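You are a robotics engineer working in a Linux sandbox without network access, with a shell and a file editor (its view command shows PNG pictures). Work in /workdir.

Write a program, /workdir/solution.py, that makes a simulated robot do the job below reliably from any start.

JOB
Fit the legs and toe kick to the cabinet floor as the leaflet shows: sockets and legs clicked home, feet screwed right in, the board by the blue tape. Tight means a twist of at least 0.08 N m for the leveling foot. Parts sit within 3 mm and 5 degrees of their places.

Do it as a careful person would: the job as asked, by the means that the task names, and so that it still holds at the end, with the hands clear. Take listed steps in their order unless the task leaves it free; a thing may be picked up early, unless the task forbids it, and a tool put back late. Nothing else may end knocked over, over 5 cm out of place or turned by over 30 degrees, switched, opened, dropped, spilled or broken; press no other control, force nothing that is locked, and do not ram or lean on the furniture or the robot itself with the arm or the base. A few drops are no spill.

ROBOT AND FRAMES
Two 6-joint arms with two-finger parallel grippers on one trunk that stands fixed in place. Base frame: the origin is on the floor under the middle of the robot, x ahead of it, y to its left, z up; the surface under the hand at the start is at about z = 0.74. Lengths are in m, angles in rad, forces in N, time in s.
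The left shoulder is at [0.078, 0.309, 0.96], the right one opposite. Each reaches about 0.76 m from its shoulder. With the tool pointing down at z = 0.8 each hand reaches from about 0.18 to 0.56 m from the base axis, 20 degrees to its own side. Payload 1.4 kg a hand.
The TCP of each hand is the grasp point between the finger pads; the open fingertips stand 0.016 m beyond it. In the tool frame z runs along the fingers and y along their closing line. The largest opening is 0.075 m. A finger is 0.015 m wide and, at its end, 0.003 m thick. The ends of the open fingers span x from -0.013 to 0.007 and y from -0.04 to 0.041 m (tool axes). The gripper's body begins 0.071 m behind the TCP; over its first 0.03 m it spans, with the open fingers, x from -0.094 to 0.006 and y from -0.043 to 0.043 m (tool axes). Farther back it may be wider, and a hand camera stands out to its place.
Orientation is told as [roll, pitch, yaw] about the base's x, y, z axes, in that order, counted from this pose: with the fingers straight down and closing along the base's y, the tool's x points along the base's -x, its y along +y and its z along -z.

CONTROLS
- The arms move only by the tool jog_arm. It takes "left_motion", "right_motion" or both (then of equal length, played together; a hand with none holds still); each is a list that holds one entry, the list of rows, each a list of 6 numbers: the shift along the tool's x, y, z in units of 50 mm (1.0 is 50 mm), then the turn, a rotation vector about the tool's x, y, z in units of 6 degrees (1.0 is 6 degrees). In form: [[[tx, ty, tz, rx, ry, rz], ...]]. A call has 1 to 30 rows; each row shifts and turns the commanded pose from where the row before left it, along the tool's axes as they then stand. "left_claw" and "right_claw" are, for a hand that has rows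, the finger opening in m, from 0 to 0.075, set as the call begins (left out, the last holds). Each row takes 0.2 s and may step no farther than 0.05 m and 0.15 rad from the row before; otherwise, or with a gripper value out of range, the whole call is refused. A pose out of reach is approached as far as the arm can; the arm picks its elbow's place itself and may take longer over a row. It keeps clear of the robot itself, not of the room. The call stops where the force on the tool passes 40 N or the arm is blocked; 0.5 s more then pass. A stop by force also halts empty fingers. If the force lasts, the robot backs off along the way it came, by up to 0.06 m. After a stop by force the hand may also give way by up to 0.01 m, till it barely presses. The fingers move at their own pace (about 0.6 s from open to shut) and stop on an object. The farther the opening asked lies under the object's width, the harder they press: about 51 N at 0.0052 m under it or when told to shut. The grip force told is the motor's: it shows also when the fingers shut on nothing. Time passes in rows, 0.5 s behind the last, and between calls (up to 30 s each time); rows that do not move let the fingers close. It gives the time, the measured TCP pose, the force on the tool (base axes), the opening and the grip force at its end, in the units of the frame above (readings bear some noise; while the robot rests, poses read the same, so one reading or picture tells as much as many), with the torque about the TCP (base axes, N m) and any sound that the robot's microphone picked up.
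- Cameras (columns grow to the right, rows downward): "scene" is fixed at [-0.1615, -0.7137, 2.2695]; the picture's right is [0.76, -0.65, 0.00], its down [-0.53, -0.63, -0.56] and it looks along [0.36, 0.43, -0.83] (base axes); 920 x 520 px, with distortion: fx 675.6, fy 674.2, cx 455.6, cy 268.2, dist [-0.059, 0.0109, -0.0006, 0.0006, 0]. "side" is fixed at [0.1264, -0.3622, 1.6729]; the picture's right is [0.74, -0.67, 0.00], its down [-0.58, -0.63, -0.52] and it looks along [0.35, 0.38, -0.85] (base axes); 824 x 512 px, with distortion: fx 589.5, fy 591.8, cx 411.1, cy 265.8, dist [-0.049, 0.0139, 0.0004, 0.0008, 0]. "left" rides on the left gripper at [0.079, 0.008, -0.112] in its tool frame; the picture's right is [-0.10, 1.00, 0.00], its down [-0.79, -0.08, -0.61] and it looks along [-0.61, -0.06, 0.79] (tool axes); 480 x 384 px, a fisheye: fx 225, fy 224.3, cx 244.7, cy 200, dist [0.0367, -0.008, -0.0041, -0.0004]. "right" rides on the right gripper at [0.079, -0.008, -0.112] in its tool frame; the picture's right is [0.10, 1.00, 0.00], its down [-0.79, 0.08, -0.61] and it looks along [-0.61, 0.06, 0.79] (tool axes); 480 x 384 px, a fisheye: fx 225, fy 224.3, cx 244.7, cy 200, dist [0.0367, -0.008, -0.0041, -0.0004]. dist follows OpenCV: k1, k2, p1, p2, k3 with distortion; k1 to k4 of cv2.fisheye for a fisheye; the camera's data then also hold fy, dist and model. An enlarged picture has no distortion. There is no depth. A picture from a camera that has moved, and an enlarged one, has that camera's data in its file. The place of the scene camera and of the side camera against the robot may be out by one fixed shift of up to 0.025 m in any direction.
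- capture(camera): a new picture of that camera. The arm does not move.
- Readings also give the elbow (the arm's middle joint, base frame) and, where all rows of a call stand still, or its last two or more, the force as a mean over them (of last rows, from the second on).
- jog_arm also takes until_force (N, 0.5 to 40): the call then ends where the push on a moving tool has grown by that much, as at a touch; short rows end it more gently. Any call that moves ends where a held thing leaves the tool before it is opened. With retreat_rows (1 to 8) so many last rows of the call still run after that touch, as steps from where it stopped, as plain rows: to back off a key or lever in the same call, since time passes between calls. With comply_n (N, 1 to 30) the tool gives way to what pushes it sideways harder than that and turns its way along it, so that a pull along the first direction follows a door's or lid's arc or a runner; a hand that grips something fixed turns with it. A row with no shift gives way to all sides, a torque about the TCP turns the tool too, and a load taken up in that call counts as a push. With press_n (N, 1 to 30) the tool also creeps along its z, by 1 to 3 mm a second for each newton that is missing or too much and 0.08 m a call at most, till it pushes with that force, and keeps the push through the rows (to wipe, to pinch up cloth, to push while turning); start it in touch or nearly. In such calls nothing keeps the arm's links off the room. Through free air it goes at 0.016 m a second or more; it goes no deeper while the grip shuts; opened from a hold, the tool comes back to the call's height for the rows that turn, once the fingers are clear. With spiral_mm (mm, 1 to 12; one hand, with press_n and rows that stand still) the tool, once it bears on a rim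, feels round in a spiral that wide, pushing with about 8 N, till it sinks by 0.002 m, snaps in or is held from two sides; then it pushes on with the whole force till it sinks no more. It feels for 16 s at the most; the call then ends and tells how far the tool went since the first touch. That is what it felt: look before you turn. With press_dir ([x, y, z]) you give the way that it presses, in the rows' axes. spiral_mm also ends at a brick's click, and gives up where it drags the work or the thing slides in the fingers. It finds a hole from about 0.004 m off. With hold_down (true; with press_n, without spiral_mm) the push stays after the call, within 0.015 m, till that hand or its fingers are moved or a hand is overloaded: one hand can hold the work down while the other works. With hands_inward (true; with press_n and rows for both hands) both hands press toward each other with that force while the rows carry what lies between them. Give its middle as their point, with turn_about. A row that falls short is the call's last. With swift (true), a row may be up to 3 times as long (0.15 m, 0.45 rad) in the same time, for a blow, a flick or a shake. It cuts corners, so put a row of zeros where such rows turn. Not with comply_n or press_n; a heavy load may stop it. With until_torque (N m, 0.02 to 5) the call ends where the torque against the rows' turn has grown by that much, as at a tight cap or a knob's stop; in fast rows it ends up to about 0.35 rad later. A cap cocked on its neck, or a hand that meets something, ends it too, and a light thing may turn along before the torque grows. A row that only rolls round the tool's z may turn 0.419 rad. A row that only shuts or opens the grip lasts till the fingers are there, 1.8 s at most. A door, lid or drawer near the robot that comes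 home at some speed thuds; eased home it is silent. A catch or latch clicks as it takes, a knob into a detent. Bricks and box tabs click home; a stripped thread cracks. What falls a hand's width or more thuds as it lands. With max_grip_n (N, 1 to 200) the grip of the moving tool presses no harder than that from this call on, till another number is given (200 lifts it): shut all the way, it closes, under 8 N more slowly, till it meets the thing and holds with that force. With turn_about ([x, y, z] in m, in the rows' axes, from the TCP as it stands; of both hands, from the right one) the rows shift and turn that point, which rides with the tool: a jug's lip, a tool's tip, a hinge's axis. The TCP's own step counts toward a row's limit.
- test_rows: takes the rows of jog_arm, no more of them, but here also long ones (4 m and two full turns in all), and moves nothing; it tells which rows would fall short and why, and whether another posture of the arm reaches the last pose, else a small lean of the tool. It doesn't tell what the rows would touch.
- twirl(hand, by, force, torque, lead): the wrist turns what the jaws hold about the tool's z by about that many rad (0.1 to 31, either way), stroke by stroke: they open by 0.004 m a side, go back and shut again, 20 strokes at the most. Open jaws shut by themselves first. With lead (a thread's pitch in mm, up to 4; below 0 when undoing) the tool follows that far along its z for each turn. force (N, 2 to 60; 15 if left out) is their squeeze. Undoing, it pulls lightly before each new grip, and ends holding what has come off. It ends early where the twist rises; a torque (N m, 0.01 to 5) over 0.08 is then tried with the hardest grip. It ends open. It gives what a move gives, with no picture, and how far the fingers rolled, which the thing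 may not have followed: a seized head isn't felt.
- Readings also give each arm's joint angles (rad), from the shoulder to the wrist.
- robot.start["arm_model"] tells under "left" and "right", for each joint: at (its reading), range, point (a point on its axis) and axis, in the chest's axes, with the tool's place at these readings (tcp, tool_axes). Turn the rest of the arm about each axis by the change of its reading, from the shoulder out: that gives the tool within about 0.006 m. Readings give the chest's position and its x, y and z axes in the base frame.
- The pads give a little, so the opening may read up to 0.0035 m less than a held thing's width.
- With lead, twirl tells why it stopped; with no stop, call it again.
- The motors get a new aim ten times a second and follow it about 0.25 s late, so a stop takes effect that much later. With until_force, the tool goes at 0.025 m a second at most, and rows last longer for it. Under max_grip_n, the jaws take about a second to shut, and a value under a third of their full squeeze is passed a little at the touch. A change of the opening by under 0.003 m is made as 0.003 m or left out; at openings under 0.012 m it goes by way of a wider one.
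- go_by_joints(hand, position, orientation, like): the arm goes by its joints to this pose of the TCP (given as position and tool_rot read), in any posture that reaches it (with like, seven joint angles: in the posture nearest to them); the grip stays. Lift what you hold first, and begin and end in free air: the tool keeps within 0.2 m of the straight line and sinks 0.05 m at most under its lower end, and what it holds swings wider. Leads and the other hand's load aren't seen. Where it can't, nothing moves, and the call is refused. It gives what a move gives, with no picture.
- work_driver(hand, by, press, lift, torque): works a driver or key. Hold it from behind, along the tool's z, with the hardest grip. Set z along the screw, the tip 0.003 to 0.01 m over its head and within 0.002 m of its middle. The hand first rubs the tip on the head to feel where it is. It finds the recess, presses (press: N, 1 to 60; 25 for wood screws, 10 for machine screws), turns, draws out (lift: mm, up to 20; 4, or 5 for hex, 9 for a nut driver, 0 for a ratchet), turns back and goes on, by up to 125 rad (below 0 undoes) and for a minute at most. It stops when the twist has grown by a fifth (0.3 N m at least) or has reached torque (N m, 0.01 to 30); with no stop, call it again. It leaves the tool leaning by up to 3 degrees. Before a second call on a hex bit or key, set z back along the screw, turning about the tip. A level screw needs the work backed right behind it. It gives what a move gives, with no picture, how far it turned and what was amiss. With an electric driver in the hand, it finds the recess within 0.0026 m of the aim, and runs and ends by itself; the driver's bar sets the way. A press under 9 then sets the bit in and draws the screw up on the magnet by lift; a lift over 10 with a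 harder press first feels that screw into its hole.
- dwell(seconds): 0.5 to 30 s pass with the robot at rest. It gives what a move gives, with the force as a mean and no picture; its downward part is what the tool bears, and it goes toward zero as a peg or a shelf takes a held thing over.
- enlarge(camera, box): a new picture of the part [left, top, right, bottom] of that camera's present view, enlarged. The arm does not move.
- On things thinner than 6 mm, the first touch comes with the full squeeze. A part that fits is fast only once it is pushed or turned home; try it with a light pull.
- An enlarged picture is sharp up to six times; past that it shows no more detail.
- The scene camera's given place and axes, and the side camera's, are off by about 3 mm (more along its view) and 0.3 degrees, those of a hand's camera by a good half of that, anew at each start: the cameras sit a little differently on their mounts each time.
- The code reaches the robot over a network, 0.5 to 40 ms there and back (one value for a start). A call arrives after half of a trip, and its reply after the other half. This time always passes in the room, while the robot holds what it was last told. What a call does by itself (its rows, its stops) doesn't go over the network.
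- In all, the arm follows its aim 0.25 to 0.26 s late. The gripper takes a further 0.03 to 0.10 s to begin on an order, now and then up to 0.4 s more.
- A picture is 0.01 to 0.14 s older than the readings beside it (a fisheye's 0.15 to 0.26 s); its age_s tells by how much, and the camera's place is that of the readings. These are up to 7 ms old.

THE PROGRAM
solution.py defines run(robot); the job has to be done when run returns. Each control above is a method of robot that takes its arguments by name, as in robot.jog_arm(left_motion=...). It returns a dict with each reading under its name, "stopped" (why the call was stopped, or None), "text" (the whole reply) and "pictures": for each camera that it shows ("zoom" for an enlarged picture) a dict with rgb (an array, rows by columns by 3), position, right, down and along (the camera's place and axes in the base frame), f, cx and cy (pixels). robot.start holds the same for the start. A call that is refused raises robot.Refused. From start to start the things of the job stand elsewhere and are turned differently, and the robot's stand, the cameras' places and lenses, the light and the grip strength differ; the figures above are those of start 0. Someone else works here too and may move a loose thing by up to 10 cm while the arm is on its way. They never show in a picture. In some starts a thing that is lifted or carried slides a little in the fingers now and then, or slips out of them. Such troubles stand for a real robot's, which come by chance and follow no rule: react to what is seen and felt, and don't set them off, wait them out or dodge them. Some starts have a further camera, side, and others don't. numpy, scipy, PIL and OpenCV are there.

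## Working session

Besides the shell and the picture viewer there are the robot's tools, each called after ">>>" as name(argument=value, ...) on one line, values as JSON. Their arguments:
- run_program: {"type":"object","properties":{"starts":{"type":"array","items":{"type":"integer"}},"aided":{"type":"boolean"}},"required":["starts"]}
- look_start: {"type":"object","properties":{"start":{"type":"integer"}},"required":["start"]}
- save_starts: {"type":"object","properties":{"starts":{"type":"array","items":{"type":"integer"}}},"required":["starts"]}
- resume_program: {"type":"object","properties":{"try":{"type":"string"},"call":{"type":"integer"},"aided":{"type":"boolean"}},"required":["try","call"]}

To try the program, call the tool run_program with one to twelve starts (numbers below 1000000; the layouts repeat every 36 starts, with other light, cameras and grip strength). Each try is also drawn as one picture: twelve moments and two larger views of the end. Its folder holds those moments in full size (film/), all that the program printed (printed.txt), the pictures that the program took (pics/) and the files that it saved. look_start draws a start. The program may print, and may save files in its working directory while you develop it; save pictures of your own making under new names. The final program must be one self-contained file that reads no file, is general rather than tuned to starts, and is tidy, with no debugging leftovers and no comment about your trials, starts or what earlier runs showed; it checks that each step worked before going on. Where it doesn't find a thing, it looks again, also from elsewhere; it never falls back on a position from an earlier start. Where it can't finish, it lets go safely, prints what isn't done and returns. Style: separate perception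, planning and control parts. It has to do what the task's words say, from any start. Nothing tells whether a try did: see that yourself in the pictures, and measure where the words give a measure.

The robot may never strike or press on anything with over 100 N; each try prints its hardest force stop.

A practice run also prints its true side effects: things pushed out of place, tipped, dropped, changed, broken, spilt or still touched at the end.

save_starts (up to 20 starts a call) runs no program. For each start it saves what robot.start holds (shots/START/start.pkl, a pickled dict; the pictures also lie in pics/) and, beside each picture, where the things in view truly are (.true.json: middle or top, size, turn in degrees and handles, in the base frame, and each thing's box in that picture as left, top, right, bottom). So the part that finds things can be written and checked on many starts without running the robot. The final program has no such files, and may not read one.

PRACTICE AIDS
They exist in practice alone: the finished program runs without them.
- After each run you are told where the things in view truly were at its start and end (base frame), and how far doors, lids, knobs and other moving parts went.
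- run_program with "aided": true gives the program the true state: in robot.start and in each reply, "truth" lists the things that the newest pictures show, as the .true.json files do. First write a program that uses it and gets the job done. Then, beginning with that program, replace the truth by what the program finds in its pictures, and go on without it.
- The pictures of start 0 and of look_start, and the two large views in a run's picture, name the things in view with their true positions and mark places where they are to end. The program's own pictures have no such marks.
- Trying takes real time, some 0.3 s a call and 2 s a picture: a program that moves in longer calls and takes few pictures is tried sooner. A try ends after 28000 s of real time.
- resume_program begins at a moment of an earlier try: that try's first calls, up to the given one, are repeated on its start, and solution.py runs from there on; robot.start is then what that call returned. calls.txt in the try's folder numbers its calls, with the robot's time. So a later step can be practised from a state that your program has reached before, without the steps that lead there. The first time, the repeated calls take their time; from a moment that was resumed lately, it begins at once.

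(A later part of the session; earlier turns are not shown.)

```bash
cd /workdir; cat src/c_plan.py
```

```text
# ======================================================================================
# Planning
# ======================================================================================

SLACK = 0.08  # joint travel kept in reserve
HOVER = 30 * MM  # height from which a part is approached


def grasp_pose(height, pitch, depth, spin=0.0):
    """The tool's pose in a part's frame when the pads touch it at that height, depth past the TCP."""
    return turn("z", spin) @ shift(0, 0, height) @ turn("y", -pitch) @ FINGERS_DOWN @ shift(1 * MM, 0, -depth)


class Grasps:
    """The ways to hold a shape. poses[hold, spin] is the tool's pose in the shape's frame.

    A hold fixes the band that is gripped and the pitch of the fingers against the shape's axis. A band is given by
    its height, its width, the depth of the pads' touch (all in millimetres) and an extra cost. A round shape may be
    taken and set down at any spin about its axis; for another, the spin is part of the hold.
    """

    def __init__(self, shape, bands, pitches):
        holds = list(itertools.product(bands, pitches))
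        poses = np.array([grasp_pose(height * MM, pitch * DEG, depth * MM, SPINS) for (height, _, depth, _), pitch in holds])
        widths, costs = np.array([(width * MM, extra) for (_, width, _, extra), _ in holds]).T
        if not shape.round:
            poses, costs, widths = poses.reshape(-1, 1, 4, 4), costs.repeat(len(SPINS)), widths.repeat(len(SPINS))
        free = []
        for pose, width in zip(poses[:, 0], widths):
            balls = hand_balls(width + 6 * MM)
            free.append((shape.distance(apply(pose, balls[:, :3])) - balls[:, 3]).min() > 1.5 * MM)
        self.poses, self.costs, self.widths = poses[free], costs[free], widths[free]


SPINS = np.arange(0, 360, 15) * DEG
PITCHES = [-50, -40, -30, -20, -10, 0, 10, 20, 28, 36, 44, 50, 55, 59, 64]
SIDEWAYS = [-135, -120, -105, -90, -75, -60, 70, 80, 90, 105, 120, 130, 140, 150]
GRASPS = {
    SOCKET: Grasps(SOCKET, [(33, 42, 6, 0), (36, 42, 9, 0.3), (16, 54, 10, 5)], PITCHES + SIDEWAYS + [180]),
    FOOT: Grasps(FOOT, [(31.5, 50.5, 5, 0), (33, 50.5, 11, 1.5), (12, 22, 10, 5)], PITCHES + SIDEWAYS + [180]),
    LEG: Grasps(LEG, [(66, 32, 7, 0), (54, 32, 7, 0.1), (36, 32, 7, 0.3)], PITCHES + SIDEWAYS),
    CLIP: Grasps(CLIP, [(14, 51, 7, 0), (15, 51, 11, 1.5)], PITCHES),
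}
STAGES = [(x, y) for x in (-100, -50, 0, 50, 100) for y in (-85, -20, 45)] + [(-165, 0), (165, 0)]
WIDE_STAGES = [(-60, -45), (60, -45), (-60, 35), (60, 35)]
BORES = {CLIP: (21.5 * MM, 18 * MM), SOCKET: (16.4 * MM, 43 * MM), FOOT: (15.7 * MM, 38 * MM), LEG: (11.5 * MM, 80 * MM)}
HANDLING = 4.0  # cost of setting a part down and taking it again


def squared(thing):
    """The pose of a thing; a round one that is not upright is spun so that its y axis is level."""
    axis = thing.pose[:3, 2]
    if not thing.shape.round or abs(axis[2]) > 0.97:
        return thing.pose
    return shift(*place_of(thing.pose)) @ turn("z", np.arctan2(axis[1], axis[0])) @ turn("y", np.arccos(axis[2]))


def spun_like(pose, model):
    """The pose, spun about its z axis to come as near as it can to the model's orientation."""
    result = moved(model, np.r_[0, 0, 0, turn_between(model[:3, 2], pose[:3, 2])])
    result[:3, 3] = place_of(pose)
    return result


@dataclass
class Load:
    """A thing in the hand, with its pose in the tool frame."""
    thing: Thing
    seat: np.ndarray
    width: float


@dataclass
class Move:
    """One hand takes a thing by a grasp and brings it to the goal: its home, or else a stage on the way."""
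    cost: float
    arm: object
    thing: Thing
    grasp: np.ndarray
    width: float
    goal: np.ndarray
    final: bool


def opening_for(width, tight=False):
    return min(WIDEST, width + (10 if tight else 20) * MM)


PARKED = np.array([-1.0, -0.15, 1.8, 1.25, np.pi / 2, 0.0])


def link_balls(linkage, joints):
    """Centres and radii of balls along the forearm and the wrist."""
    places = linkage.joint_places(joints)
    shares = np.array([(1, 0, 0), (0.75, 0.25, 0), (0.5, 0.5, 0), (0.25, 0.75, 0), (0, 1, 0), (0, 0, 1)])
    return shares @ places, np.full(len(shares), 42 * MM)


class Planner:
    def __init__(self, world, arms):
        self.world, self.arms = world, arms
        self.random = np.random.default_rng(1)

    def clearance(self, arm, joints, opening, without=(), load=None, limit=40 * MM):
        """For each row of joints, the least gap between the arm, with its load, and everything else."""
        tools = arm.linkage.true_pose(joints)
        balls = hand_balls(opening)
        balls[len(FINGER_BALLS) * 2:, 3] += 4 * MM
        if load:
            edges = load.thing.shape.edges[:, :3]
            balls = np.vstack([balls, np.pad(apply(load.seat, edges[::1 + len(edges) // 150]), ((0, 0), (0, 1)))])
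        links, link_radii = link_balls(arm.linkage, joints)
        points = np.concatenate([apply(tools, balls[:, :3]), links], 1)
        radii = np.broadcast_to(np.r_[balls[:, 3], link_radii], points.shape[:2])
        gaps = np.minimum(points[..., 2] - radii - self.world.ground, limit)
        low, high = points.min((0, 1)), points.max((0, 1))
        for thing in self.world.things(without):
            corners = apply(thing.pose, thing.shape.corners)
            start, end = corners.min(0) - limit - 45 * MM, corners.max(0) + limit + 45 * MM
            if (start < high).all() and (end > low).all():
                near = ((points > start) & (points < end)).all(-1)
                gap = thing.shape.distance(apply(inverse(thing.pose), points[near])) - radii[near]
                gaps[near] = np.minimum(gaps[near], gap)
        gaps = gaps.min(1)
        hand = slice(2 * len(FINGER_BALLS) - 1, -len(link_radii))
        for other in self.arms:
            joints_now = joints if other is arm else other.joints[None]
            elbow, base = other.linkage.joint_places(joints_now)[:, :1], other.linkage.base
            bodies = base - [0, 0, 0.05] + np.linspace(0, 1, 5)[:, None] * (elbow - base + [0, 0, 0.05])
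            if other is not arm:
                bodies = np.concatenate([bodies, link_balls(other.linkage, joints_now)[0],
                                         apply(other.pose, BODY_BALLS[[1, 10, 12, 14, 19], :3])[None], place_of(other.pose)[None, None]], 1)
            mine = hand if other is arm else slice(hand.start, None)
            distances = np.linalg.norm(points[:, mine, None] - bodies[:, None], axis=-1) - radii[:, mine, None]
            gaps = np.minimum(gaps, distances.min((1, 2)) - 50 * MM)
        return gaps

    def pose_costs(self, arm, tools, opening, rise, without=()):
        """Cost of having the tool at each pose and going straight up from it; infinite where that can't be."""
        joints = arm.linkage.read_joints(np.stack([tools, shift(0, 0, rise / 2) @ tools, shift(0, 0, rise) @ tools]))
        room = arm.linkage.slack(joints).min(0)
        costs, able = np.full(room.shape, np.inf), (room > SLACK) & (tools[..., 2, 2] < -0.3)
        if able.any():
            joints = joints[:, able]
            gaps = self.clearance(arm, joints.reshape(-1, 6), opening, without, limit=12 * MM).reshape(3, -1).min(0)
            stretch = np.maximum(0.6 - (joints[..., 2].min(0) - Linkage.BEND), 0)
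            awkward = (6 * np.maximum(0.35 - room[able], 0) ** 2 + 5 * stretch ** 2 + 0.1 * joints[0, :, 5] ** 2
                       + 0.5 * (joints[0, :, 4] - np.pi / 2) ** 2 + (np.arccos(-tools[able][:, 2, 2].clip(-1, 1)) / (40 * DEG)) ** 2)
            costs[able] = np.where(gaps > 1.5 * MM, awkward + ((12 * MM - gaps) / (6 * MM)) ** 2, np.inf)
        return costs

    def roomy_costs(self, arm, tools, width, rise, without=()):
        """Costs of tool poses round a thing of that width, and the opening that goes with each."""
        costs = np.array([self.pose_costs(arm, tools, opening_for(width, tight), rise, without) + 1.5 * tight for tight in (0, 1)])
        return costs.min(0), np.where(costs.argmin(0), opening_for(width, True), opening_for(width))

    def grasp_costs(self, arm, thing, pose, rise, tight=False):
        """Cost of each hold and spin on the thing, were it at the pose."""
        grasps = GRASPS[thing.shape]
        costs = np.full(grasps.poses.shape[:2], np.inf)
        for width in np.unique(grasps.widths):
            rows = grasps.widths == width
            tools = pose @ grasps.poses[rows]
            costs[rows] = (self.roomy_costs(arm, tools, width, rise, [thing])[0] if tight else
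                           self.pose_costs(arm, tools, opening_for(width), rise, [thing]))
        return costs

    def stages(self, thing, lying=False):
        """Free poses on the panel in which a part can be set down."""
        shape, poses = thing.shape, []
        tilts = [tilt for tilt in shape.tilts if 1 < tilt < 2] if lying else [0.0]
        yaws = np.arange(0, 360, 30 if lying else 360 if shape.round else 45) * DEG
        for spot, tilt, yaw in itertools.product(WIDE_STAGES if lying else STAGES, tilts, yaws):
            pose = shape.resting(apply(self.world.panel.pose, np.r_[spot, 0] * MM), PANEL_Z, tilt, yaw)
            points = apply(pose, shape.corners)
            if all(other.shape.distance(apply(inverse(other.pose), points)).min() > 20 * MM
                   for other in self.world.things([thing, self.world.panel])):
                poses.append(pose)
        return poses

    def next_move(self, things, home, shuffle=0.0):
        """The first move on the cheapest way of one of the things to the home pose, by up to three stages; None if there is none.

        Costs are shaken by the shuffle, so that another way is tried after a setback.
        """
        grasps, sample_part = GRASPS[things[0].shape], things[0]

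        def table(thing, pose, rise, tight=False):
            costs = np.array([self.grasp_costs(arm, thing, pose, rise, tight) for arm in self.arms])
            return costs + shuffle * (self.random.random(costs.shape) + self.random.random(costs.shape[:2] + (1,)))

        takes = np.array([table(thing, squared(thing), HOVER, True) for thing in things]) + grasps.costs[:, None]
        goals = [home]
        puts = [table(sample_part, home, DEPTH[sample_part.shape] + 20 * MM, True).min(-1)]
        ahead = [1.5 * puts[0]]
        for lying in (False, True):
            if (takes.min(-1)[:, None] + ahead).min() < HANDLING * (1.5 + lying):
                break
            stages = self.stages(sample_part, lying)
            goals += stages
            puts += [table(sample_part, pose, HOVER).min(-1) + lying for pose in stages]
            ahead = np.array([1.5 * puts[0]] + [np.inf + put for put in puts[1:]])
            for _ in range(3):
                onward = (np.array(puts) + grasps.costs + ahead.min(0)).min((1, 2))
                ahead[1:] = (np.array(puts) + HANDLING + onward[:, None, None])[1:]
        totals = takes + np.min(ahead, 0)[..., None]
        if np.isinf(totals.min()):
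            return None
        which, side, hold, spin = np.unravel_index(totals.argmin(), totals.shape)
        goal = np.array(ahead)[:, side, hold].argmin()
        things[which].pose = squared(things[which])
        return Move(totals.min(), self.arms[side], things[which], grasps.poses[hold, spin], grasps.widths[hold], goals[goal], goal == 0)

    def spin_for(self, arm, goal, rise):
        """The goal pose of the arm's load, spun as suits the arm best, and the opening with which to let go there."""
        load = arm.load
        goals = goal @ turn("z", np.arange(0, 360, 5 if load.thing.shape.round else 360) * DEG)
        costs, openings = self.roomy_costs(arm, goals @ inverse(load.seat), load.width, rise)
        if np.isinf(costs.min()):
            raise Setback(f"the {load.thing.shape.name} sits awry in the hand")
        return goals[costs.argmin()], openings[costs.argmin()]

    def stroke(self, foot):
        """The arm, the grasp at the start and the angle of the longest clockwise stroke on a fitted foot."""
        step, best = 5 * DEG, (-np.inf,)
        spins = -np.arange(0, 4 * np.pi - 1e-6, step)
        for arm, pitch in itertools.product(self.arms, np.arange(-20, 41, 5) * DEG):
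            grasps = grasp_pose(31.5 * MM, pitch, 5 * MM, spins[:len(spins) // 2])
            costs = np.tile(self.pose_costs(arm, foot.pose @ grasps, opening_for(50.5 * MM), 12 * MM, [foot]), 2)
            for first, count in itertools.product(range(len(grasps)), range(7, 38, 3)):
                merit = 2.5 * np.log(count - 1) - costs[first:first + count].mean() - 0.5 * costs[first:first + count].max()
                if merit > best[0]:
                    best = merit, arm, grasps[first], (count - 1) * step
        if len(best) == 1:
            raise Setback("no hand can turn the foot")
        return best[1:]

    def rake(self, things):
        """A thing, an arm, the pose in which its shut fingers hook that thing, and the shift that draws it nearer."""
        best = (np.inf,)
        for thing, arm in itertools.product(things, self.arms):
            bearing = np.arctan2(*(thing.middle - arm.linkage.base)[1::-1])
            for heading in bearing + np.array([0, -15, 15, -30, 30]) * DEG:
                outward, axis = np.array([np.cos(heading), np.sin(heading), 0]), thing.pose[:3, 2]
                if abs(axis[2]) > 0.8 and thing.shape in BORES:
                    radius, height = BORES[thing.shape]
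                    hooks = [apply(thing.pose, height * UP) - radius * outward]
                else:
                    across = unit(np.cross(axis, UP)) * np.sign(np.cross(axis, UP) @ outward)
                    hooks = [thing.middle + along * MM * axis + 16 * MM * unit(0.7 * across + UP) for along in (-25, 0, 25)]
                tools = np.array([shift(*hook) @ turn("z", heading) @ turn("y", -pitch * DEG) @ FINGERS_DOWN
                                  @ shift(-6 * MM, 0, -5 * MM) @ turn("z", roll * DEG) for hook, pitch, roll in
                                  itertools.product(hooks, (40, 48, 54, 60, 66), (-90, -60, -30, 0, 30, 60, 90))])
                for length in (70 * MM, 50 * MM, 30 * MM):
                    draw = shift(*-length * outward)
                    points = np.vstack([apply(shift(*-share * length * outward) @ thing.pose, thing.shape.corners) for share in (0.5, 1)])
                    gap = min(other.shape.distance(apply(inverse(other.pose), points)).min() for other in self.world.things([thing]))
                    costs = (sum(self.pose_costs(arm, poses, 0.0, 25 * MM, [thing]) for poses in (tools, draw @ tools))
                             + 300 * max(8 * MM - gap, 0) - 30 * length + 4 * abs(heading - bearing) + self.random.random(len(tools)))
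                    if costs.min() < best[0]:
                        best = costs.min(), thing, arm, tools[costs.argmin()], -length * outward
        if len(best) == 1:
            raise Setback(f"a {things[0].shape.name} is out of reach")
        return best[1:]

    def board_move(self, board, home):
        """The board's move, and the skewed grasp with which it is first taken.

        Far out, the fingers can't stand parallel to the board: it is pinched askew and swings into line as it rises.
        """
        best, contact = (np.inf,), shift(0, 0, 70 * MM)
        skews, leans = np.arange(-36, 37, 4) * DEG, np.arange(-5, 5.1, 1) * DEG
        for arm, along, spin, pitch in itertools.product(self.arms, np.arange(-120, 121, 30) * MM, (0, np.pi), np.arange(-40, 61, 10) * DEG):
            grasp = shift(along, 0, 0) @ grasp_pose(70 * MM, pitch, 4 * MM, spin)
            puts = self.pose_costs(arm, home @ turn("x", leans) @ grasp, 30 * MM, DEPTH[BOARD] + 8 * MM, [board]) + (leans / (2.5 * DEG)) ** 2
            if np.isfinite(puts.min()):
                pinches = contact @ turn("x", skews) @ inverse(contact) @ grasp
                takes = self.pose_costs(arm, board.pose @ pinches, 60 * MM, 30 * MM, [board]) + (skews / (16 * DEG)) ** 2
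                cost = puts.min() + takes.min() + (along / (50 * MM)) ** 2 + self.random.random() / 2
                if cost < best[0]:
                    goal = home @ turn("x", leans[puts.argmin()])
                    best = cost, Move(cost, arm, board, grasp, 12 * MM, goal, True), pinches[takes.argmin()]
        if len(best) == 1:
            raise Setback("no way was found to bring the board to its place")
        return best[1:]

    @staticmethod
    def above(arm, tool, rise):
        """The tool's pose, raised by as much of the rise as the arm can."""
        poses = shift(0, 0, np.linspace(0, rise, 12)) @ tool
        slack = arm.linkage.slack(arm.linkage.read_joints(poses))
        return poses[np.flatnonzero(slack >= min(SLACK / 2, slack[0]))[-1]]

    def route(self, arm, goal, opening):
        """Joint angles along a free way from where the arm is to the goal's joint angles, with the gaps on it."""
        linkage, start = arm.linkage, arm.joints

        def lifted(joints, rise, pull):
            pose = linkage.forward(joints)
            inward = unit((linkage.base - place_of(pose)) * [1, 1, 0])
            for extra in np.arange(0, 0.13, 0.02):
                result = linkage.backward(shift(*(rise * UP + (pull + extra) * inward)) @ pose)
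                if linkage.slack(result) > min(SLACK, linkage.slack(joints)):
                    return result
            return joints

        def weigh(vias):
            corners = np.array([start, *vias, goal])
            way = np.vstack([np.linspace(a, b, 2 + int(np.abs(b - a).max() / 0.06 + 60 * np.linalg.norm(
                place_of(linkage.forward(a)) - place_of(linkage.forward(b)))), endpoint=False) for a, b in zip(corners, corners[1:])] + [goal])
            gaps = self.clearance(arm, way, opening, load=arm.load)
            steps = np.linalg.norm(twist_between(linkage.forward(way[:-1]), linkage.forward(way[1:])) * [1, 1, 1, 0.12, 0.12, 0.12], axis=1)
            tight = min(gaps[0] - 1.5 * MM, gaps[-1] - 1.5 * MM, 5 * MM) - gaps.min()
            return steps @ (1 + ((40 * MM - gaps[1:]) / (9 * MM)) ** 2) + (tight > 0) * (20 + 1000 * tight), way, gaps

        ways = [weigh([])]
        if ways[0][2].min() < 35 * MM:
            lifts = [(0.04, 0), (0.08, 0), (0.13, 0), (0.08, 0.06), (0.16, 0.1)]
            ends = [[lifted(joints, *lift) for lift in lifts] for joints in (start, goal)]
            ways += [weigh([a, b]) for a, b in zip(*ends)] + [weigh([a]) for a in ends[0][:3] + ends[1][:3]]
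            for _ in range(60):
                if min(way[0] for way in ways) < 20:
                    break
                a, b = (end[self.random.integers(len(lifts))] for end in ends)
                middle = np.clip((a + b) / 2 + self.random.normal(0, 0.35, 6), Linkage.LOW + SLACK, Linkage.HIGH - SLACK)
                ways.append(weigh([a, middle, b]))
        cost, way, gaps = min(ways, key=lambda way: way[0])
        if cost > 30:
            raise Setback(f"the {arm.side} arm has no free way")
        return way, gaps

    def viewpoint(self, arm, point, distance, bearing=0.0, slant=25 * DEG, roll=0.0):
        """Joint angles from which the hand's camera shows the point clear of the fingers.

        The sight should run outward from the shoulder, turned by the bearing and slanted from the vertical.
        """
        outward = np.arctan2(*(point - arm.linkage.base)[1::-1])
        wishes = np.array([bearing, slant, roll, distance])
        offsets = np.array(list(itertools.product(np.arange(-60, 61, 15) * DEG, np.arange(-24, 49, 8) * DEG,
                                                  np.arange(-40, 41, 20) * DEG, distance * np.array([-0.3, -0.15, 0, 0.15, 0.3, 0.5]))))
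        bearings, slants, rolls, distances = (wishes + offsets).T
        cameras = (shift(*point) @ turn("z", outward + bearings) @ turn("y", -slants) @ FINGERS_DOWN @ turn("z", np.pi / 2 + rolls)
                   @ shift(0, 0, -distances) @ turn("x", -22 * DEG))
        joints = arm.linkage.read_joints(cameras @ inverse(arm.mount))
        costs = ((offsets / [45 * DEG, 20 * DEG, 40 * DEG, 0.25 * distance]) ** 2).sum(1)
        able = np.flatnonzero(arm.linkage.slack(joints) > 1.5 * SLACK)
        able = able[np.argsort(costs[able])[:150]]
        if len(able):
            gaps = self.clearance(arm, joints[able], WIDEST, load=arm.load)
            if gaps.max() > 25 * MM:
                best = able[np.argmax(gaps > 25 * MM)]
                return costs[best], joints[best]
        return np.inf, None
```

```bash
cd /workdir; cat src/d_act.py src/e_job.py
```

```text
# ======================================================================================
# Control
# ======================================================================================

JOINT_STIFFNESS = 400.0  # N m per radian


class Arm:
    """Moves one arm and reads its senses. aim is the pose that its motors were last told."""

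    def __init__(self, robot, side):
        self.robot, self.side, self.linkage = robot, side, Linkage(side)
        self.load, self.heard = None, ""
        self.note(robot.start)
        self.aim, self.lag, self.idle_force = self.read_pose, np.zeros(6), self.force
        picture = robot.capture(camera=side)["pictures"][side]
        self.mount = inverse(self.read_pose) @ picture_pose(picture)
        self.lens = View(picture, self.linkage, self.mount, self.width)

    def note(self, reply):
        def reading(name):
            return reply.get(f"{self.side}_{name}")

        self.read_pose = shift(*reading("position"))
        self.read_pose[:3, :3] = Rotation.from_euler("xyz", reading("tool_rot")).as_matrix() @ FINGERS_DOWN[:3, :3]
        self.force = np.array(reading("mean force") or reading("force"))
        self.width, self.joints = reading("width"), self.linkage.backward(self.read_pose)
        self.heard += str(reply.get("heard") or "")

    @property
    def pose(self):
        return self.linkage.true_pose(self.joints)

    def play(self, poses, claw=None, rest=2, **options):
        """Send the motors' aim through these poses, a row each. Returns why it stopped early, if it did."""
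        poses = list(poses) or [self.aim]
        poses += poses[-1:] * rest
        if claw is not None:
            options[f"{self.side}_claw"] = float(np.clip(claw, 0, WIDEST))
        for first in range(0, len(poses), 30):
            chunk = np.array(poses[first:first + 30])
            steps = inverse(np.concatenate([self.aim[None], chunk[:-1]])) @ chunk
            rows = np.c_[place_of(steps) / (50 * MM), rotation_vector(steps) / (6 * DEG)].round(6)
            reply = self.robot.jog_arm(**{f"{self.side}_motion": [rows.tolist()]}, **options)
            self.note(reply)
            self.aim = self.read_pose if reply["stopped"] else chunk[-1]
            if reply["stopped"]:
                return reply["stopped"]
        return None

    def glide(self, aim, step=12 * MM, **options):
        """Take the motors' aim straight to a new one."""
        twist = twist_between(self.aim, aim)
        count = 1 + int(max(np.linalg.norm(twist[:3]), 0.2 * np.linalg.norm(twist[3:])) / step)
        return self.play([moved(self.aim, twist * (k + 1) / count) for k in range(count)], **options)

    def reading_at(self, pose):
        return self.linkage.forward(self.linkage.read_joints(pose))

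    def steer(self, pose, **options):
        """Move by as much as the tool is off the pose, whatever lies between the motors' aim and their reading."""
        return self.glide(moved(self.aim, twist_between(self.read_pose, self.reading_at(pose))), **options)

    def tare(self):
        """Take note of the force and of the motors' lag while the tool touches nothing."""
        self.lag, self.idle_force = twist_between(self.read_pose, self.aim), self.force

    def press(self, force, point, down=-UP):
        """Raise the push on a point that the hand bears on, step by step, to that force."""
        for _ in range(12):
            lacking = force + (self.force - self.idle_force) @ down
            if lacking < 1.5:
                return
            push = min(lacking, 9.0) * down
            jacobian = self.linkage.jacobian(self.joints)
            give = jacobian @ jacobian.T @ np.r_[push, np.cross(point - place_of(self.pose), push)] / JOINT_STIFFNESS
            if self.glide(moved(self.aim, give), step=2.5 * MM):
                return

    def relax(self):
        """Take the push off whatever the hand bears on."""
        for _ in range(2):
            self.glide(moved(self.read_pose, self.lag), step=4 * MM, rest=0)

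    def feel_for_hole(self, down):
        """Search in a spiral for the hole on whose rim the held part bears."""
        self.play([], press_n=12, spiral_mm=5, press_dir=(self.pose[:3, :3].T @ down).tolist())
        self.aim = self.read_pose

    def grip(self, force=200):
        self.play([], claw=0.0, rest=4, max_grip_n=force)

    def holds(self, width):
        return -4.5 * MM < self.width - width < 3 * MM

    def body(self):
        """The arm as things that may stand in the other camera's way."""
        links = link_balls(self.linkage, self.joints)[0]
        return [Thing(HAND, self.pose)] + [Thing(LINK, shift(*centre)) for centre in links]

    def travel(self, way, gaps, claw=None):
        """Follow a row of joint angles, slowly where the gaps are small."""
        if np.linalg.norm(place_of(self.aim) - place_of(self.read_pose)) > 6 * MM:
            self.aim = self.read_pose
        poses = self.linkage.forward(way)
        twists = twist_between(poses[:-1], poses[1:])
        lengths = np.maximum(np.linalg.norm(twists[:, :3], axis=1), 0.25 * np.linalg.norm(twists[:, 3:], axis=1))
        rows = np.r_[0, np.cumsum(lengths / np.clip(0.8 * np.minimum(gaps[:-1], gaps[1:]), 8 * MM, 30 * MM))]
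        marks = np.linspace(0, rows[-1], 2 + int(rows[-1]))[1:]
        poses = self.linkage.forward(np.stack([np.interp(marks, rows, angles) for angles in way.T], -1))
        stopped = self.play(poses, claw)
        if stopped or np.linalg.norm(place_of(poses[-1]) - place_of(self.read_pose)) > 15 * MM:
            raise Setback(f"the {self.side} arm did not get through ({stopped})")

    def view(self, point=None, radius=0.0):
        """The whole picture of the hand's camera, or an enlarged one round a point."""
        if point is None:
            return View(self.robot.capture(camera=self.side)["pictures"][self.side], self.linkage, self.mount, self.width)
        local = apply(inverse(self.linkage.camera_pose(self.joints, self.mount)), point)
        half = np.clip(radius * self.lens.focal[0] / np.linalg.norm(local), 30, 150)
        middle = np.clip(self.lens.pixels_of(local), half, self.lens.size - half)
        box = [int(round(side)) for side in (*(middle - half), *(middle + half))]
        return View(self.robot.enlarge(camera=self.side, box=box)["pictures"]["zoom"], self.linkage, self.mount, self.width)


class Scout:
    """Moves the arms through free air and keeps the world model true with their cameras."""

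    # Spots to look at, in the panel's frame, and the kinds of part that are laid out there.
    PART_SPOTS = [((-0.33, -0.04), (SOCKET, LEG)), ((-0.33, 0.18), (SOCKET, LEG)), ((0.35, -0.04), (FOOT, CLIP)), ((0.35, 0.18), (FOOT, CLIP))]
    # Looks that show an arm's errors: place along the panel, distance, and bearing, slant and roll in degrees.
    TRIAL_LOOKS = [(0.05, 0.42, 0, 30, 0), (0.1, 0.33, 35, 25, -35), (0.1, 0.33, -35, 25, 35), (0.12, 0.3, 0, 55, 0),
                   (0.1, 0.3, 20, 10, 70), (0.1, 0.3, -20, 10, -70), (0.14, 0.26, 0, 15, 0), (0.24, 0.3, 0, 35, 0)]

    def __init__(self, world, arms, planner):
        self.world, self.arms, self.planner = world, arms, planner

    def park(self, arm):
        if np.abs(arm.joints - PARKED).max() > 0.1:
            arm.travel(*self.planner.route(arm, PARKED, arm.width))

    def go(self, arm, joints, claw=None, alone=True):
        """Bring an arm to these joint angles; the other one first gets out of the way."""
        if self.world.panel:
            self.world.move_panel(level(self.world.panel.pose, PANEL_Z))
        for other in self.arms:
            if alone and other is not arm and not other.load:
                self.park(other)
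        arm.travel(*self.planner.route(arm, joints, max(arm.width, claw or 0)), claw)

    def look_at(self, point, distance, arms=None, **wishes):
        """Bring the best placed free hand's camera to bear on a point; returns the arm and its view, or None twice."""
        choices = [(*self.planner.viewpoint(arm, point, distance, **wishes), arm) for arm in arms or self.arms if not arm.load]
        _, joints, arm = min(choices, key=lambda choice: choice[0])
        if joints is None:
            return None, None
        self.go(arm, joints, WIDEST)
        return arm, arm.view()

    def on_panel(self, x, y, z=0.0):
        return apply(self.world.panel.pose, np.array([x, y, z]))

    # ---------------------------------------------------------------- the panel

    def find_panel(self):
        """Look over the table until the panel shows; returns the view and the sighting."""
        for slant, spot, arm in itertools.product((25, 40), [(0.42, 0.15), (0.42, -0.05), (0.42, 0.35)], self.arms):
            view = None if arm.load else self.look_at(np.r_[spot, PANEL_Z], 0.5, [arm], slant=slant * DEG)[1]
            if view:
                sightings = [locate(view, PANEL, guess, camera_doubt(view, place_of(guess), 15, 3) + doubt(8, 1.5))
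                             for guess in guess_panel(view)]
                best = max(sightings, key=lambda sighting: sighting.match * sighting.in_view)
                if best.good(0.6 if self.world.fitted else 0.7, 0.45):
                    return view, best
        raise Setback("the cabinet floor is not to be seen")

    def learn_arms(self):
        """Find the panel, and learn from looks at it where each hand truly is."""
        looks = [self.find_panel()]
        panel = self.world.panel = Thing(PANEL, calibrate(looks[0][1].pose, looks))
        self.guard_leaflet(panel.pose @ shift(0, 0.16, 0))
        for arm in sorted(self.arms, key=lambda arm: arm.linkage is not looks[0][0].linkage):
            side = np.sign(apply(inverse(panel.pose), arm.linkage.base)[0])
            for along, distance, *angles in self.TRIAL_LOOKS:
                wishes = dict(zip(("bearing", "slant", "roll"), np.array(angles) * DEG))
                view = self.look_at(self.on_panel(side * along, 0), distance, [arm], **wishes)[1]
                if view:
                    known = sum(seen.linkage is arm.linkage for seen, _ in looks)
                    unsure = camera_doubt(view, place_of(panel.pose), *((18, 4), (12, 2.5), (7, 1.5))[min(known, 2)])
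                    sighting = locate(view, PANEL, panel.pose, unsure)
                    if sighting.good(0.7, 0.3):
                        looks.append((view, sighting))
                        panel.pose = calibrate(panel.pose, looks)
            if sum(view.linkage is arm.linkage for view, _ in looks) < 3:
                raise Setback(f"the {arm.side} hand has too poor a view of the cabinet floor")

    def in_the_way(self, arm, without=()):
        """The things that may hide something from an arm's camera."""
        for other in self.arms:
            if other.load:
                other.load.thing.pose = other.pose @ other.load.seat
        things = self.world.things() + [other.load.thing for other in self.arms if other.load]
        things += [part for other in self.arms if other is not arm for part in other.body()]
        return [thing for thing in things if thing not in without and thing.shape not in (PANEL, RACK, LEAFLET)]

    def sight_panel(self, arm, view):
        """Set the panel, with all that is fitted to it, where this view shows it."""
        guess, others = self.world.panel.pose, self.in_the_way(arm)
        for slide in (3, 14):
            unsure = camera_doubt(view, place_of(guess), 4, 0.8) + doubt((slide, slide, 0.1), (0.1, 0.1, slide / 4))
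            sighting = locate(view, PANEL, guess, unsure, others)
            if sighting.good(0.62, 0.08):
                self.world.move_panel(sighting.pose)
                return sighting
        raise Setback("the cabinet floor is not where it was")

    # ---------------------------------------------------------------- the board and the leaflet

    def guard_leaflet(self, board_pose):
        """Keep the hands out of all the room behind the board in which the leaflet may stand."""
        self.world.fixtures = [thing for thing in self.world.fixtures if thing.shape is not LEAFLET] + [
            Thing(LEAFLET, level(board_pose, TABLE_Z) @ shift(x, 0.045, 0) @ LEAFLET_LEAN) for x in (-0.1, 0.1)]

    def find_board(self):
        """Look for the board behind the panel."""
        self.world.loose = [thing for thing in self.world.loose if thing.shape is not BOARD]
        for distance, slant in ((0.42, 35), (0.5, 50), (0.35, 20)):
            arm, view = self.look_at(self.on_panel(0, 0.2), distance, slant=slant * DEG)
            if view:
                frame, others = level(self.world.panel.pose, TABLE_Z), self.in_the_way(arm)
                for x, y in itertools.product((0, -0.08, 0.08), (0.2, 0.16, 0.25, 0.3)):
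                    guess = frame @ shift(x, y, 0)
                    unsure = camera_doubt(view, place_of(guess), 3, 0.6) + doubt((25, 18, 0.5), (0.5, 0.2, 5), frame)
                    sighting = locate(view, BOARD, guess, unsure, others)
                    if sighting.good(0.62, 0.35):
                        self.world.loose.append(Thing(BOARD, sighting.pose))
                        return self.world.loose[-1]
        raise Setback("the board is not to be seen")

    def find_leaflet(self, board):
        frame = level(board.pose, TABLE_Z)
        self.guard_leaflet(frame)
        view = self.look_at(apply(frame, np.array([0, 0.14, 0.15])), 0.55, slant=65 * DEG)[1]
        if view:
            unsure = doubt((18, 15, 2), (1.5, 0.4, 4), frame)
            best = max((locate(view, LEAFLET, frame @ shift(x, 0.06, 0) @ LEAFLET_LEAN, unsure, [board]) for x in np.arange(-0.1, 0.11, 0.04)),
                       key=lambda sighting: sighting.match * sighting.in_view ** 0.3)
            if best.good(0.55, 0.25):
                self.world.fixtures = [thing for thing in self.world.fixtures if thing.shape is not LEAFLET] + [Thing(LEAFLET, best.pose)]

    # ---------------------------------------------------------------- the small parts

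    def survey(self):
        """Find everything that is laid out on the table."""
        self.find_leaflet(self.find_board())
        for spot, shapes in self.PART_SPOTS:
            self.look_over(self.on_panel(*spot), shapes)
        rack = find_rack(self.world.panel, [thing for thing in self.world.loose if thing.shape is SOCKET])
        if rack is not None:
            self.world.fixtures += [Thing(RACK, rack), Thing(RACK, rack @ shift(RACK_SPAN, 0, 0))]
        self.find_missing()
        self.world.ground = TABLE_Z

    def missing(self):
        held = [arm.load.thing.shape for arm in self.arms if arm.load]
        return [shape for shape in (SOCKET, LEG, FOOT, CLIP) if self.world.missing(shape) > held.count(shape)]

    def find_missing(self, near=None, rounds=2):
        """Look for parts that are not accounted for: first near a spot, then everywhere, and again from other sides."""
        spots = [self.on_panel(x, y) for (x, y), _ in self.PART_SPOTS] + [self.on_panel(x, y) for x in (-0.12, 0.12) for y in (-0.04, 0.18)]
        if near is not None:
            spots = [np.r_[near[:2], PANEL_Z]] + sorted(spots, key=lambda spot: np.linalg.norm(spot - near))
        ground, self.world.ground = self.world.ground, max(self.world.ground, TABLE_Z + 0.06)
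        try:
            for attempt, spot in itertools.product(range(rounds), spots):
                if self.missing():
                    self.look_over(spot, self.missing(), bearing=self.planner.random.uniform(-0.8, 0.8) * (attempt > 0),
                                   slant=(22 + 15 * (attempt % 2)) * DEG)
        finally:
            self.world.ground = ground

    def look_over(self, spot, shapes, **wishes):
        """Enlarge each blot of the right colour round a spot, and note the parts that are found."""
        arm, view = self.look_at(spot, 0.36, **wishes)
        for group in ((SOCKET, LEG), (FOOT,), (CLIP,)) if view else ():
            tried = []
            while len(tried) < 12 and set(group) & set(shapes) & set(self.missing()):
                others = self.in_the_way(arm)
                known = others + [thing for thing in self.world.fixtures if thing.shape is LEAFLET]
                seeds = [seed for seed in blobs(view, group[0], spot, 0.25, known)
                         if self.on_table(seed) and all(np.linalg.norm(seed - old) > 18 * MM for old in tried)]
                if not seeds:
                    break
                tried.append(seeds[0])
                support = self.world.support(seeds[0])
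                seed = view.on_plane(view.project(seeds[0]), support + 22 * MM)
                zoom = arm.view(seed, 0.085)
                thing = identify(zoom, group, seed, support, others)
                if thing and thing.shape in self.missing() and all(np.linalg.norm(thing.middle - other.middle) > 25 * MM for other in others):
                    self.world.loose.append(thing)
                    if not thing.ends_known:
                        tell_ends(zoom, thing, others)

    def on_table(self, point):
        x, y, _ = apply(inverse(self.world.panel.pose), point)
        return -0.56 < x < 0.62 and -0.26 < y < 0.44

    def sight(self, arm, thing, millimetres=4.0):
        """Measure a loose thing anew. If it is gone, strike it off and look for it."""
        others = self.in_the_way(arm, [thing])
        view = arm.view() if thing.shape is BOARD else arm.view(thing.middle, thing.shape.radius + 25 * MM)
        unsure = camera_doubt(view, thing.middle, millimetres, 0.6) + doubt((millimetres, millimetres, 0.5), (0.8, 0.8, millimetres))
        sighting = locate(view, thing.shape, thing.pose, unsure, others)
        if not sighting.good(0.5, 0.1):
            self.world.loose.remove(thing)
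            raise Setback(f"a {thing.shape.name} is not where it was", thing.middle)
        thing.pose = sighting.pose
        if not thing.ends_known:
            tell_ends(view, thing, others)

    def learn_ends(self, leg):
        """Look along a leg until it shows which of its ends is open."""
        axis = leg.pose[:3, 2]
        for aside, slant in itertools.product((0, 25, -25), (50, 35, 65)):
            if not leg.ends_known:
                arm = min(self.arms, key=lambda arm: np.linalg.norm(leg.middle - arm.linkage.base))
                bearing = wrap(2 * (np.arctan2(axis[1], axis[0]) - np.arctan2(*(leg.middle - arm.linkage.base)[1::-1]))) / 2
                if self.look_at(leg.middle, 0.26, [arm], bearing=bearing + aside * DEG, slant=slant * DEG)[1]:
                    self.sight(arm, leg)

    # ---------------------------------------------------------------- the work in hand

    def sight_load(self, arm, view):
        """Measure how the held part sits between the fingers."""
        load = arm.load
        others = self.in_the_way(arm, [load.thing])
        for slide in (1, 3.5):
            unsure = doubt(np.array([2.5, 1.5 / slide, 2.5]) * slide, np.array([1, 4, 1]) * slide, arm.pose) + doubt(0.1, (0.1, 0.1, 4 * slide), load.thing.pose)
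            sighting = locate(view, load.thing.shape, load.thing.pose, unsure, others)
            if sighting.good(0.55, 0.08):
                load.seat = inverse(arm.pose) @ sighting.pose
                load.thing.pose = sighting.pose
                return
        raise Setback(f"the {load.thing.shape.name} in the hand can't be made out")

    def sight_fitted(self, arm, view, thing, lean=1.0, rise=0.3, spin=0.1):
        """Measure a fitted part, which may lean about its hole, stand high or be turned by so many degrees and millimetres."""
        foot = np.r_[thing.middle[:2], self.world.panel.pose[2, 3]]
        lever = np.eye(6)
        lever[:3, 3:] = np.cross(np.eye(3), thing.middle - foot).T
        unsure = lever @ doubt((1, 1, rise), (lean, lean, spin)) @ lever.T + doubt(0.5, 0.05)
        sighting = locate(view, thing.shape, thing.pose, unsure, self.in_the_way(arm, [thing]))
        if sighting.good(0.5, 0.05):
            thing.pose = sighting.pose
        return sighting.good(0.5, 0.05)

    def gauge(self, arm, hole):
        """Measure the held part and what is to take it; returns the part's home as the same camera sees it."""
        shape = arm.load.thing.shape
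        panel = self.sight_panel(arm, arm.view())
        home = self.world.home(shape, hole)
        top, bottom = apply(arm.load.thing.pose, 2 * shape.middle[2] * UP), apply(home, (DEPTH[shape] - 20 * MM) * UP)
        zoom = arm.view((top + bottom) / 2, np.linalg.norm(top - bottom) / 2 + 35 * MM)
        self.sight_load(arm, zoom)
        if shape is SOCKET:
            closer = refine(zoom, PANEL, panel.pose, panel.pose, 4 * panel.covariance, self.in_the_way(arm))
            if closer.good(0.6, 0):
                self.world.move_panel(closer.pose)
            return self.world.home(shape, hole)
        receiver = self.world.fitted[RECEIVER[shape], hole]
        receiver.pose = self.world.home(receiver.shape, hole)
        self.sight_fitted(arm, zoom, receiver)
        return spun_like(receiver.pose @ shift(0, 0, HOME_HEIGHT[shape] - HOME_HEIGHT[receiver.shape]), home)

    def gauge_board(self, arm, watcher):
        """Measure the held board with the other hand's camera and then with the holding hand's own."""
        load = arm.load
        local = inverse(self.world.panel.pose) @ arm.pose @ load.seat
        unsure, seen = doubt((8, 4, 5), (2, 2.5, 1), self.world.panel.pose), False
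        for eye in (watcher, arm):
            view = eye.view(self.on_panel(0, 0.06, 0.03), 0.27) if eye is watcher else eye.view()
            self.sight_panel(eye, view)
            load.seat = inverse(arm.pose) @ self.world.panel.pose @ local
            sighting = locate(view, BOARD, self.world.panel.pose @ local, unsure, self.in_the_way(eye, [load.thing]))
            if sighting.good(0.5, 0.05):
                local, unsure, seen = inverse(self.world.panel.pose) @ sighting.pose, 4 * sighting.covariance + doubt(0.4, 0.1), True
        load.seat = inverse(arm.pose) @ self.world.panel.pose @ local
        if not seen:
            raise Setback("the board in the hand can't be made out")
```

```bash
cd /workdir; cat src/f_fit.py src/g_job.py
```

```text
class Fitter:
    """The hands' skills. Each checks its result and raises Setback if that is amiss."""

    def __init__(self, world, planner, scout):
        self.world, self.planner, self.scout = world, planner, scout

    # ---------------------------------------------------------------- taking and leaving

    def over(self, arm, tool, thing):
        """The tool's pose, raised until the fingertips clear the top of the thing."""
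        top = apply(thing.pose, thing.shape.corners)[:, 2].max()
        return self.planner.above(arm, tool, max(HOVER, top + 28 * MM - tool[2, 3]))

    def close_in(self, arm, thing, grasp, opening, measure):
        """Bring the open fingers round a thing, measuring it anew on the way."""
        planned = thing.middle
        self.scout.go(arm, arm.linkage.read_joints(self.over(arm, thing.pose @ grasp, thing)), opening)
        for _ in range(6):
            measure()
            goal = thing.pose @ grasp
            if np.linalg.norm(thing.middle - planned) > 25 * MM or arm.linkage.slack(arm.linkage.read_joints(goal)) < -0.05:
                raise Setback(f"the {thing.shape.name} is not where the hand can take it")
            miss = place_of(goal) - place_of(arm.pose)
            if np.linalg.norm(miss) < 1.8 * MM:
                break
            if miss[2] < -10 * MM and np.linalg.norm(miss[:2]) > 3 * MM:
                arm.steer(shift(0, 0, -miss[2]) @ goal, rest=0)
            if arm.steer(goal, step=6 * MM, until_force=10) and arm.pose[2, 3] - goal[2, 3] > 4 * MM:
                raise Setback(f"something is in the fingers' way to the {thing.shape.name}")
        arm.tare()

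    def take(self, move):
        arm, thing = move.arm, move.thing
        opening = self.planner.roomy_costs(arm, (thing.pose @ move.grasp)[None], move.width, HOVER, [thing])[1][0]
        self.close_in(arm, thing, move.grasp, opening, lambda: self.scout.sight(arm, thing))
        arm.grip()
        self.world.loose.remove(thing)
        arm.load = Load(thing, inverse(arm.pose) @ thing.pose, move.width)
        arm.load.seat[1, 3] -= apply(arm.load.seat, thing.shape.middle)[1]
        if not arm.holds(move.width):
            self.let_go(arm, opening)
            raise Setback(f"the fingers missed the {thing.shape.name}", thing.middle)
        arm.steer(self.planner.above(arm, arm.pose, HOVER), step=8 * MM)
        self.check_hold(arm)
        self.scout.sight_load(arm, arm.view(arm.pose[:3] @ arm.load.seat @ np.r_[thing.shape.middle, 1], thing.shape.radius + 15 * MM))
        aside = np.clip(apply(arm.load.seat, thing.shape.middle)[1], -2 * MM, 2 * MM)
        arm.linkage.errors[12] -= aside / 2
        arm.load.seat[1, 3] -= aside / 2

    @staticmethod
    def check_hold(arm):
        if not arm.holds(arm.load.width):
            raise Setback(f"the {arm.load.thing.shape.name} slipped out of the hand")

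    def let_go(self, arm, opening):
        """Open the fingers and lift them clear of what they held."""
        thing = arm.load.thing
        arm.relax()
        thing.pose, arm.load = arm.pose @ arm.load.seat, None
        arm.play([], claw=opening, rest=4)
        arm.steer(self.over(arm, arm.pose, thing), step=8 * MM)

    def carry(self, arm, goal, rise):
        """Bring the load over its goal; returns the goal as spun for the arm, and the opening to let go with."""
        goal, opening = self.planner.spin_for(arm, goal, rise)
        self.scout.go(arm, arm.linkage.read_joints(shift(0, 0, rise) @ goal @ inverse(arm.load.seat)))
        self.check_hold(arm)
        return goal, opening

    def set_down(self, arm, goal):
        """Stand or lay the load on the panel."""
        thing = arm.load.thing
        goal, opening = self.carry(arm, goal, 22 * MM)
        seen_level = inverse(self.world.panel.pose)
        goal = self.scout.sight_panel(arm, arm.view()).pose @ seen_level @ goal
        self.scout.sight_load(arm, arm.view(thing.middle, thing.shape.radius + 15 * MM))
        goal = spun_like(goal, thing.pose) if thing.shape.round else goal
        arm.steer(shift(0, 0, 8 * MM) @ goal @ inverse(arm.load.seat), step=6 * MM)
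        arm.tare()
        arm.steer(shift(0, 0, -2.5 * MM) @ goal @ inverse(arm.load.seat), step=1.5 * MM, until_force=3.5)
        self.let_go(arm, opening)
        self.world.loose.append(thing)
        self.scout.sight(arm, thing)

    def rake(self, thing, arm, tool, draw):
        """Hook a part that is too far to grasp with the shut fingertips, and draw it nearer."""
        hook = inverse(thing.pose) @ tool
        self.scout.go(arm, arm.linkage.read_joints(self.planner.above(arm, tool, 25 * MM)), 0.0)
        for height in (14 * MM, 9 * MM):
            self.scout.sight(arm, thing)
            arm.steer(self.planner.above(arm, thing.pose @ hook, height), step=6 * MM, until_force=8)
        arm.tare()
        arm.steer(shift(0, 0, -4 * MM) @ thing.pose @ hook, step=1.5 * MM, until_force=3)
        arm.steer(shift(*draw) @ arm.pose, step=5 * MM, until_force=15)
        arm.steer(self.planner.above(arm, arm.pose, 40 * MM), step=6 * MM)
        self.world.loose.remove(thing)
        self.scout.find_missing(thing.middle + draw)

    # ---------------------------------------------------------------- putting parts in

    def line_up(self, arm, hole, gaps):
        """Steer the load down by these gaps to just over the mouth of its place; returns its home."""
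        load = arm.load
        for gap in gaps + gaps[-1:] * 7:
            self.check_hold(arm)
            home = self.scout.gauge(arm, hole)
            home = spun_like(home, load.thing.pose) if load.thing.shape.round else home
            wanted = home @ shift(0, 0, DEPTH[load.thing.shape] + gap)
            miss = twist_between(load.thing.pose, wanted)
            if gap == gaps[-1] and np.linalg.norm(miss[:2]) < 0.7 * MM and abs(miss[2]) < 2 * MM and np.linalg.norm(miss[3:]) < 1.5 * DEG:
                break
            tool = wanted @ inverse(load.seat)
            if np.isinf(self.planner.pose_costs(arm, (home @ inverse(load.seat))[None], load.width, 0.0)[0]) and np.linalg.norm(miss[3:]) > 5 * DEG:
                raise Setback(f"the {load.thing.shape.name} has shifted in the hand")
            arm.steer(tool, step=4 * MM, until_force=8)
        return home

    def insert(self, arm, hole):
        """Slide the load into its place, and press it home if it is one that clicks."""
        load, shape = arm.load, arm.load.thing.shape
        _, opening = self.carry(arm, self.world.home(shape, hole), DEPTH[shape] + 18 * MM)
        rest = THREAD_LENGTH if shape is FOOT else 0.0
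        arm.heard = ""
        for attempt in range(4):
            home = self.line_up(arm, hole, [9 * MM, 3 * MM][attempt > 0:])
            down = -home[:3, 2]

            def height():
                return (place_of(home) - place_of(arm.pose @ load.seat)) @ down

            arm.tare()
            arm.steer(shift(*(height() - rest + 2 * MM) * down) @ arm.pose, step=2.5 * MM, until_force=7)
            if height() > DEPTH[shape] - 5 * MM and attempt > 0:
                arm.feel_for_hole(down)
            if height() < DEPTH[shape] - 5 * MM:
                arm.press(33 if shape in (SOCKET, LEG) else 7, place_of(arm.pose @ load.seat), down)
                self.check_hold(arm)
                if "snap" in arm.heard if shape in (SOCKET, LEG) else height() < rest + 3 * MM:
                    self.let_go(arm, opening)
                    load.thing.pose = self.world.home(shape, hole) @ shift(0, 0, rest)
                    self.world.fitted[shape, hole] = load.thing
                    return
            arm.relax()
            arm.steer(shift(*(height() - DEPTH[shape] - 6 * MM) * down) @ arm.pose, step=3 * MM, until_force=12)
        raise Setback(f"the {shape.name} would not go into its place")

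    # ---------------------------------------------------------------- screwing

    def foot_height(self, arm, hole):
        """Measure a fitted foot; returns how far it stands over its home."""
        foot = self.world.fitted[FOOT, hole]
        self.scout.sight_panel(arm, arm.view())
        before = foot.pose
        if not self.scout.sight_fitted(arm, arm.view(foot.middle, 55 * MM), foot, lean=1.2, rise=3):
            raise Setback("the foot to be screwed in can't be made out")
        foot.pose = spun_like(foot.pose, before)
        return apply(inverse(self.world.home(FOOT, hole)), foot.middle)[2] - FOOT.middle[2]

    def stroke(self, arm, foot, angle, push=0.0):
        """Grip the foot, turn it clockwise by the angle, let go and turn the hand back."""
        start, axis = arm.aim, foot.pose[:3, 2]
        arm.tare()
        arm.grip(28 if push else 16)
        if not arm.holds(50.5 * MM):
            raise Setback("the fingers missed the foot")
        if push:
            arm.press(push, foot.middle, -axis)
        pose, lead = arm.pose, 0.0 if push else THREAD_PITCH / (2 * np.pi)
        offset = arm.linkage.backward(arm.aim) - arm.joints

        def aims(angles):
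            tools = np.array([moved(pose, np.r_[-lead * turned * axis, -turned * axis], foot.middle) for turned in angles])
            return arm.linkage.forward(arm.linkage.read_joints(tools) + offset)

        arm.play(aims(np.linspace(0, angle, 2 + int(angle / (7.5 * DEG)))[1:]), rest=0)
        turned = -rotation_vector(arm.pose @ inverse(pose)) @ axis % (2 * np.pi) if angle > 1 else angle
        if push:
            arm.relax()
            offset = arm.linkage.backward(start) - arm.linkage.read_joints(pose)
        arm.play([], claw=opening_for(50.5 * MM), rest=3)
        arm.play([*aims(np.linspace(turned, 0, 2 + int(turned / (10 * DEG)))[1:-1]), start])
        return turned

    def screw(self, hole):
        """Screw a foot in until it sinks no more and its leg turns along."""
        foot = self.world.fitted[FOOT, hole]
        foot.pose = self.world.home(FOOT, hole) @ shift(0, 0, THREAD_LENGTH / 2)
        arm, grasp, sweep = self.planner.stroke(foot)
        heights, turned = [], [0.0]
        self.close_in(arm, foot, grasp, opening_for(50.5 * MM), lambda: self.foot_height(arm, hole))
        whole = 2 * np.pi * THREAD_LENGTH / THREAD_PITCH
        while True:
            heights.append(self.centre(arm, hole, grasp))
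            if turned[-1] >= whole + 140 * DEG and heights[-1] < 2.5 * MM:
                break
            if turned[-1] > 2.5 * whole:
                raise Setback("the foot does not go right in")
            push = 12.0 if turned[-1] + sweep > whole else 0.0
            turned.append(turned[-1] + self.stroke(arm, foot, sweep, push))
        arm.steer(self.over(arm, arm.pose, foot), step=8 * MM)
        return arm, grasp, sweep

    def centre(self, arm, hole, grasp):
        """Centre the open fingers on a fitted foot; returns the foot's height over its home."""
        foot = self.world.fitted[FOOT, hole]
        for _ in range(4):
            height = self.foot_height(arm, hole)
            goal = foot.pose @ grasp
            if np.linalg.norm(place_of(goal) - place_of(arm.pose)) < 1.2 * MM:
                break
            arm.steer(goal, step=4 * MM)
        return height


# ======================================================================================
# The job
# ======================================================================================


class Job:
    def __init__(self, robot):
        self.robot, self.world = robot, World()
        self.arms = [Arm(robot, side) for side in ("left", "right")]
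        self.planner = Planner(self.world, self.arms)
        self.scout = Scout(self.world, self.arms, self.planner)
        self.fitter = Fitter(self.world, self.planner, self.scout)

    def far_first(self, holes):
        return sorted(holes, key=lambda hole: -min(np.linalg.norm(place_of(self.world.home(SOCKET, hole)) - arm.linkage.base)
                                                   for arm in self.arms))

    def bring(self, shape, hole, shuffle):
        """Make one move toward having a part of that shape in its place."""
        things = [thing for thing in self.world.loose if thing.shape is shape]
        for thing in things:
            self.scout.learn_ends(thing)
        things = [thing for thing in things if thing.ends_known]
        if not things:
            raise Setback(f"no {shape.name} is at hand")
        self.world.move_panel(level(self.world.panel.pose, PANEL_Z))
        move = self.planner.next_move(things, self.world.home(shape, hole), shuffle)
        if move is None:
            self.fitter.rake(*self.planner.rake(things))
        else:
            self.fitter.take(move)
            if move.final:
                self.fitter.insert(move.arm, hole)
            else:
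                self.fitter.set_down(move.arm, move.goal)
```

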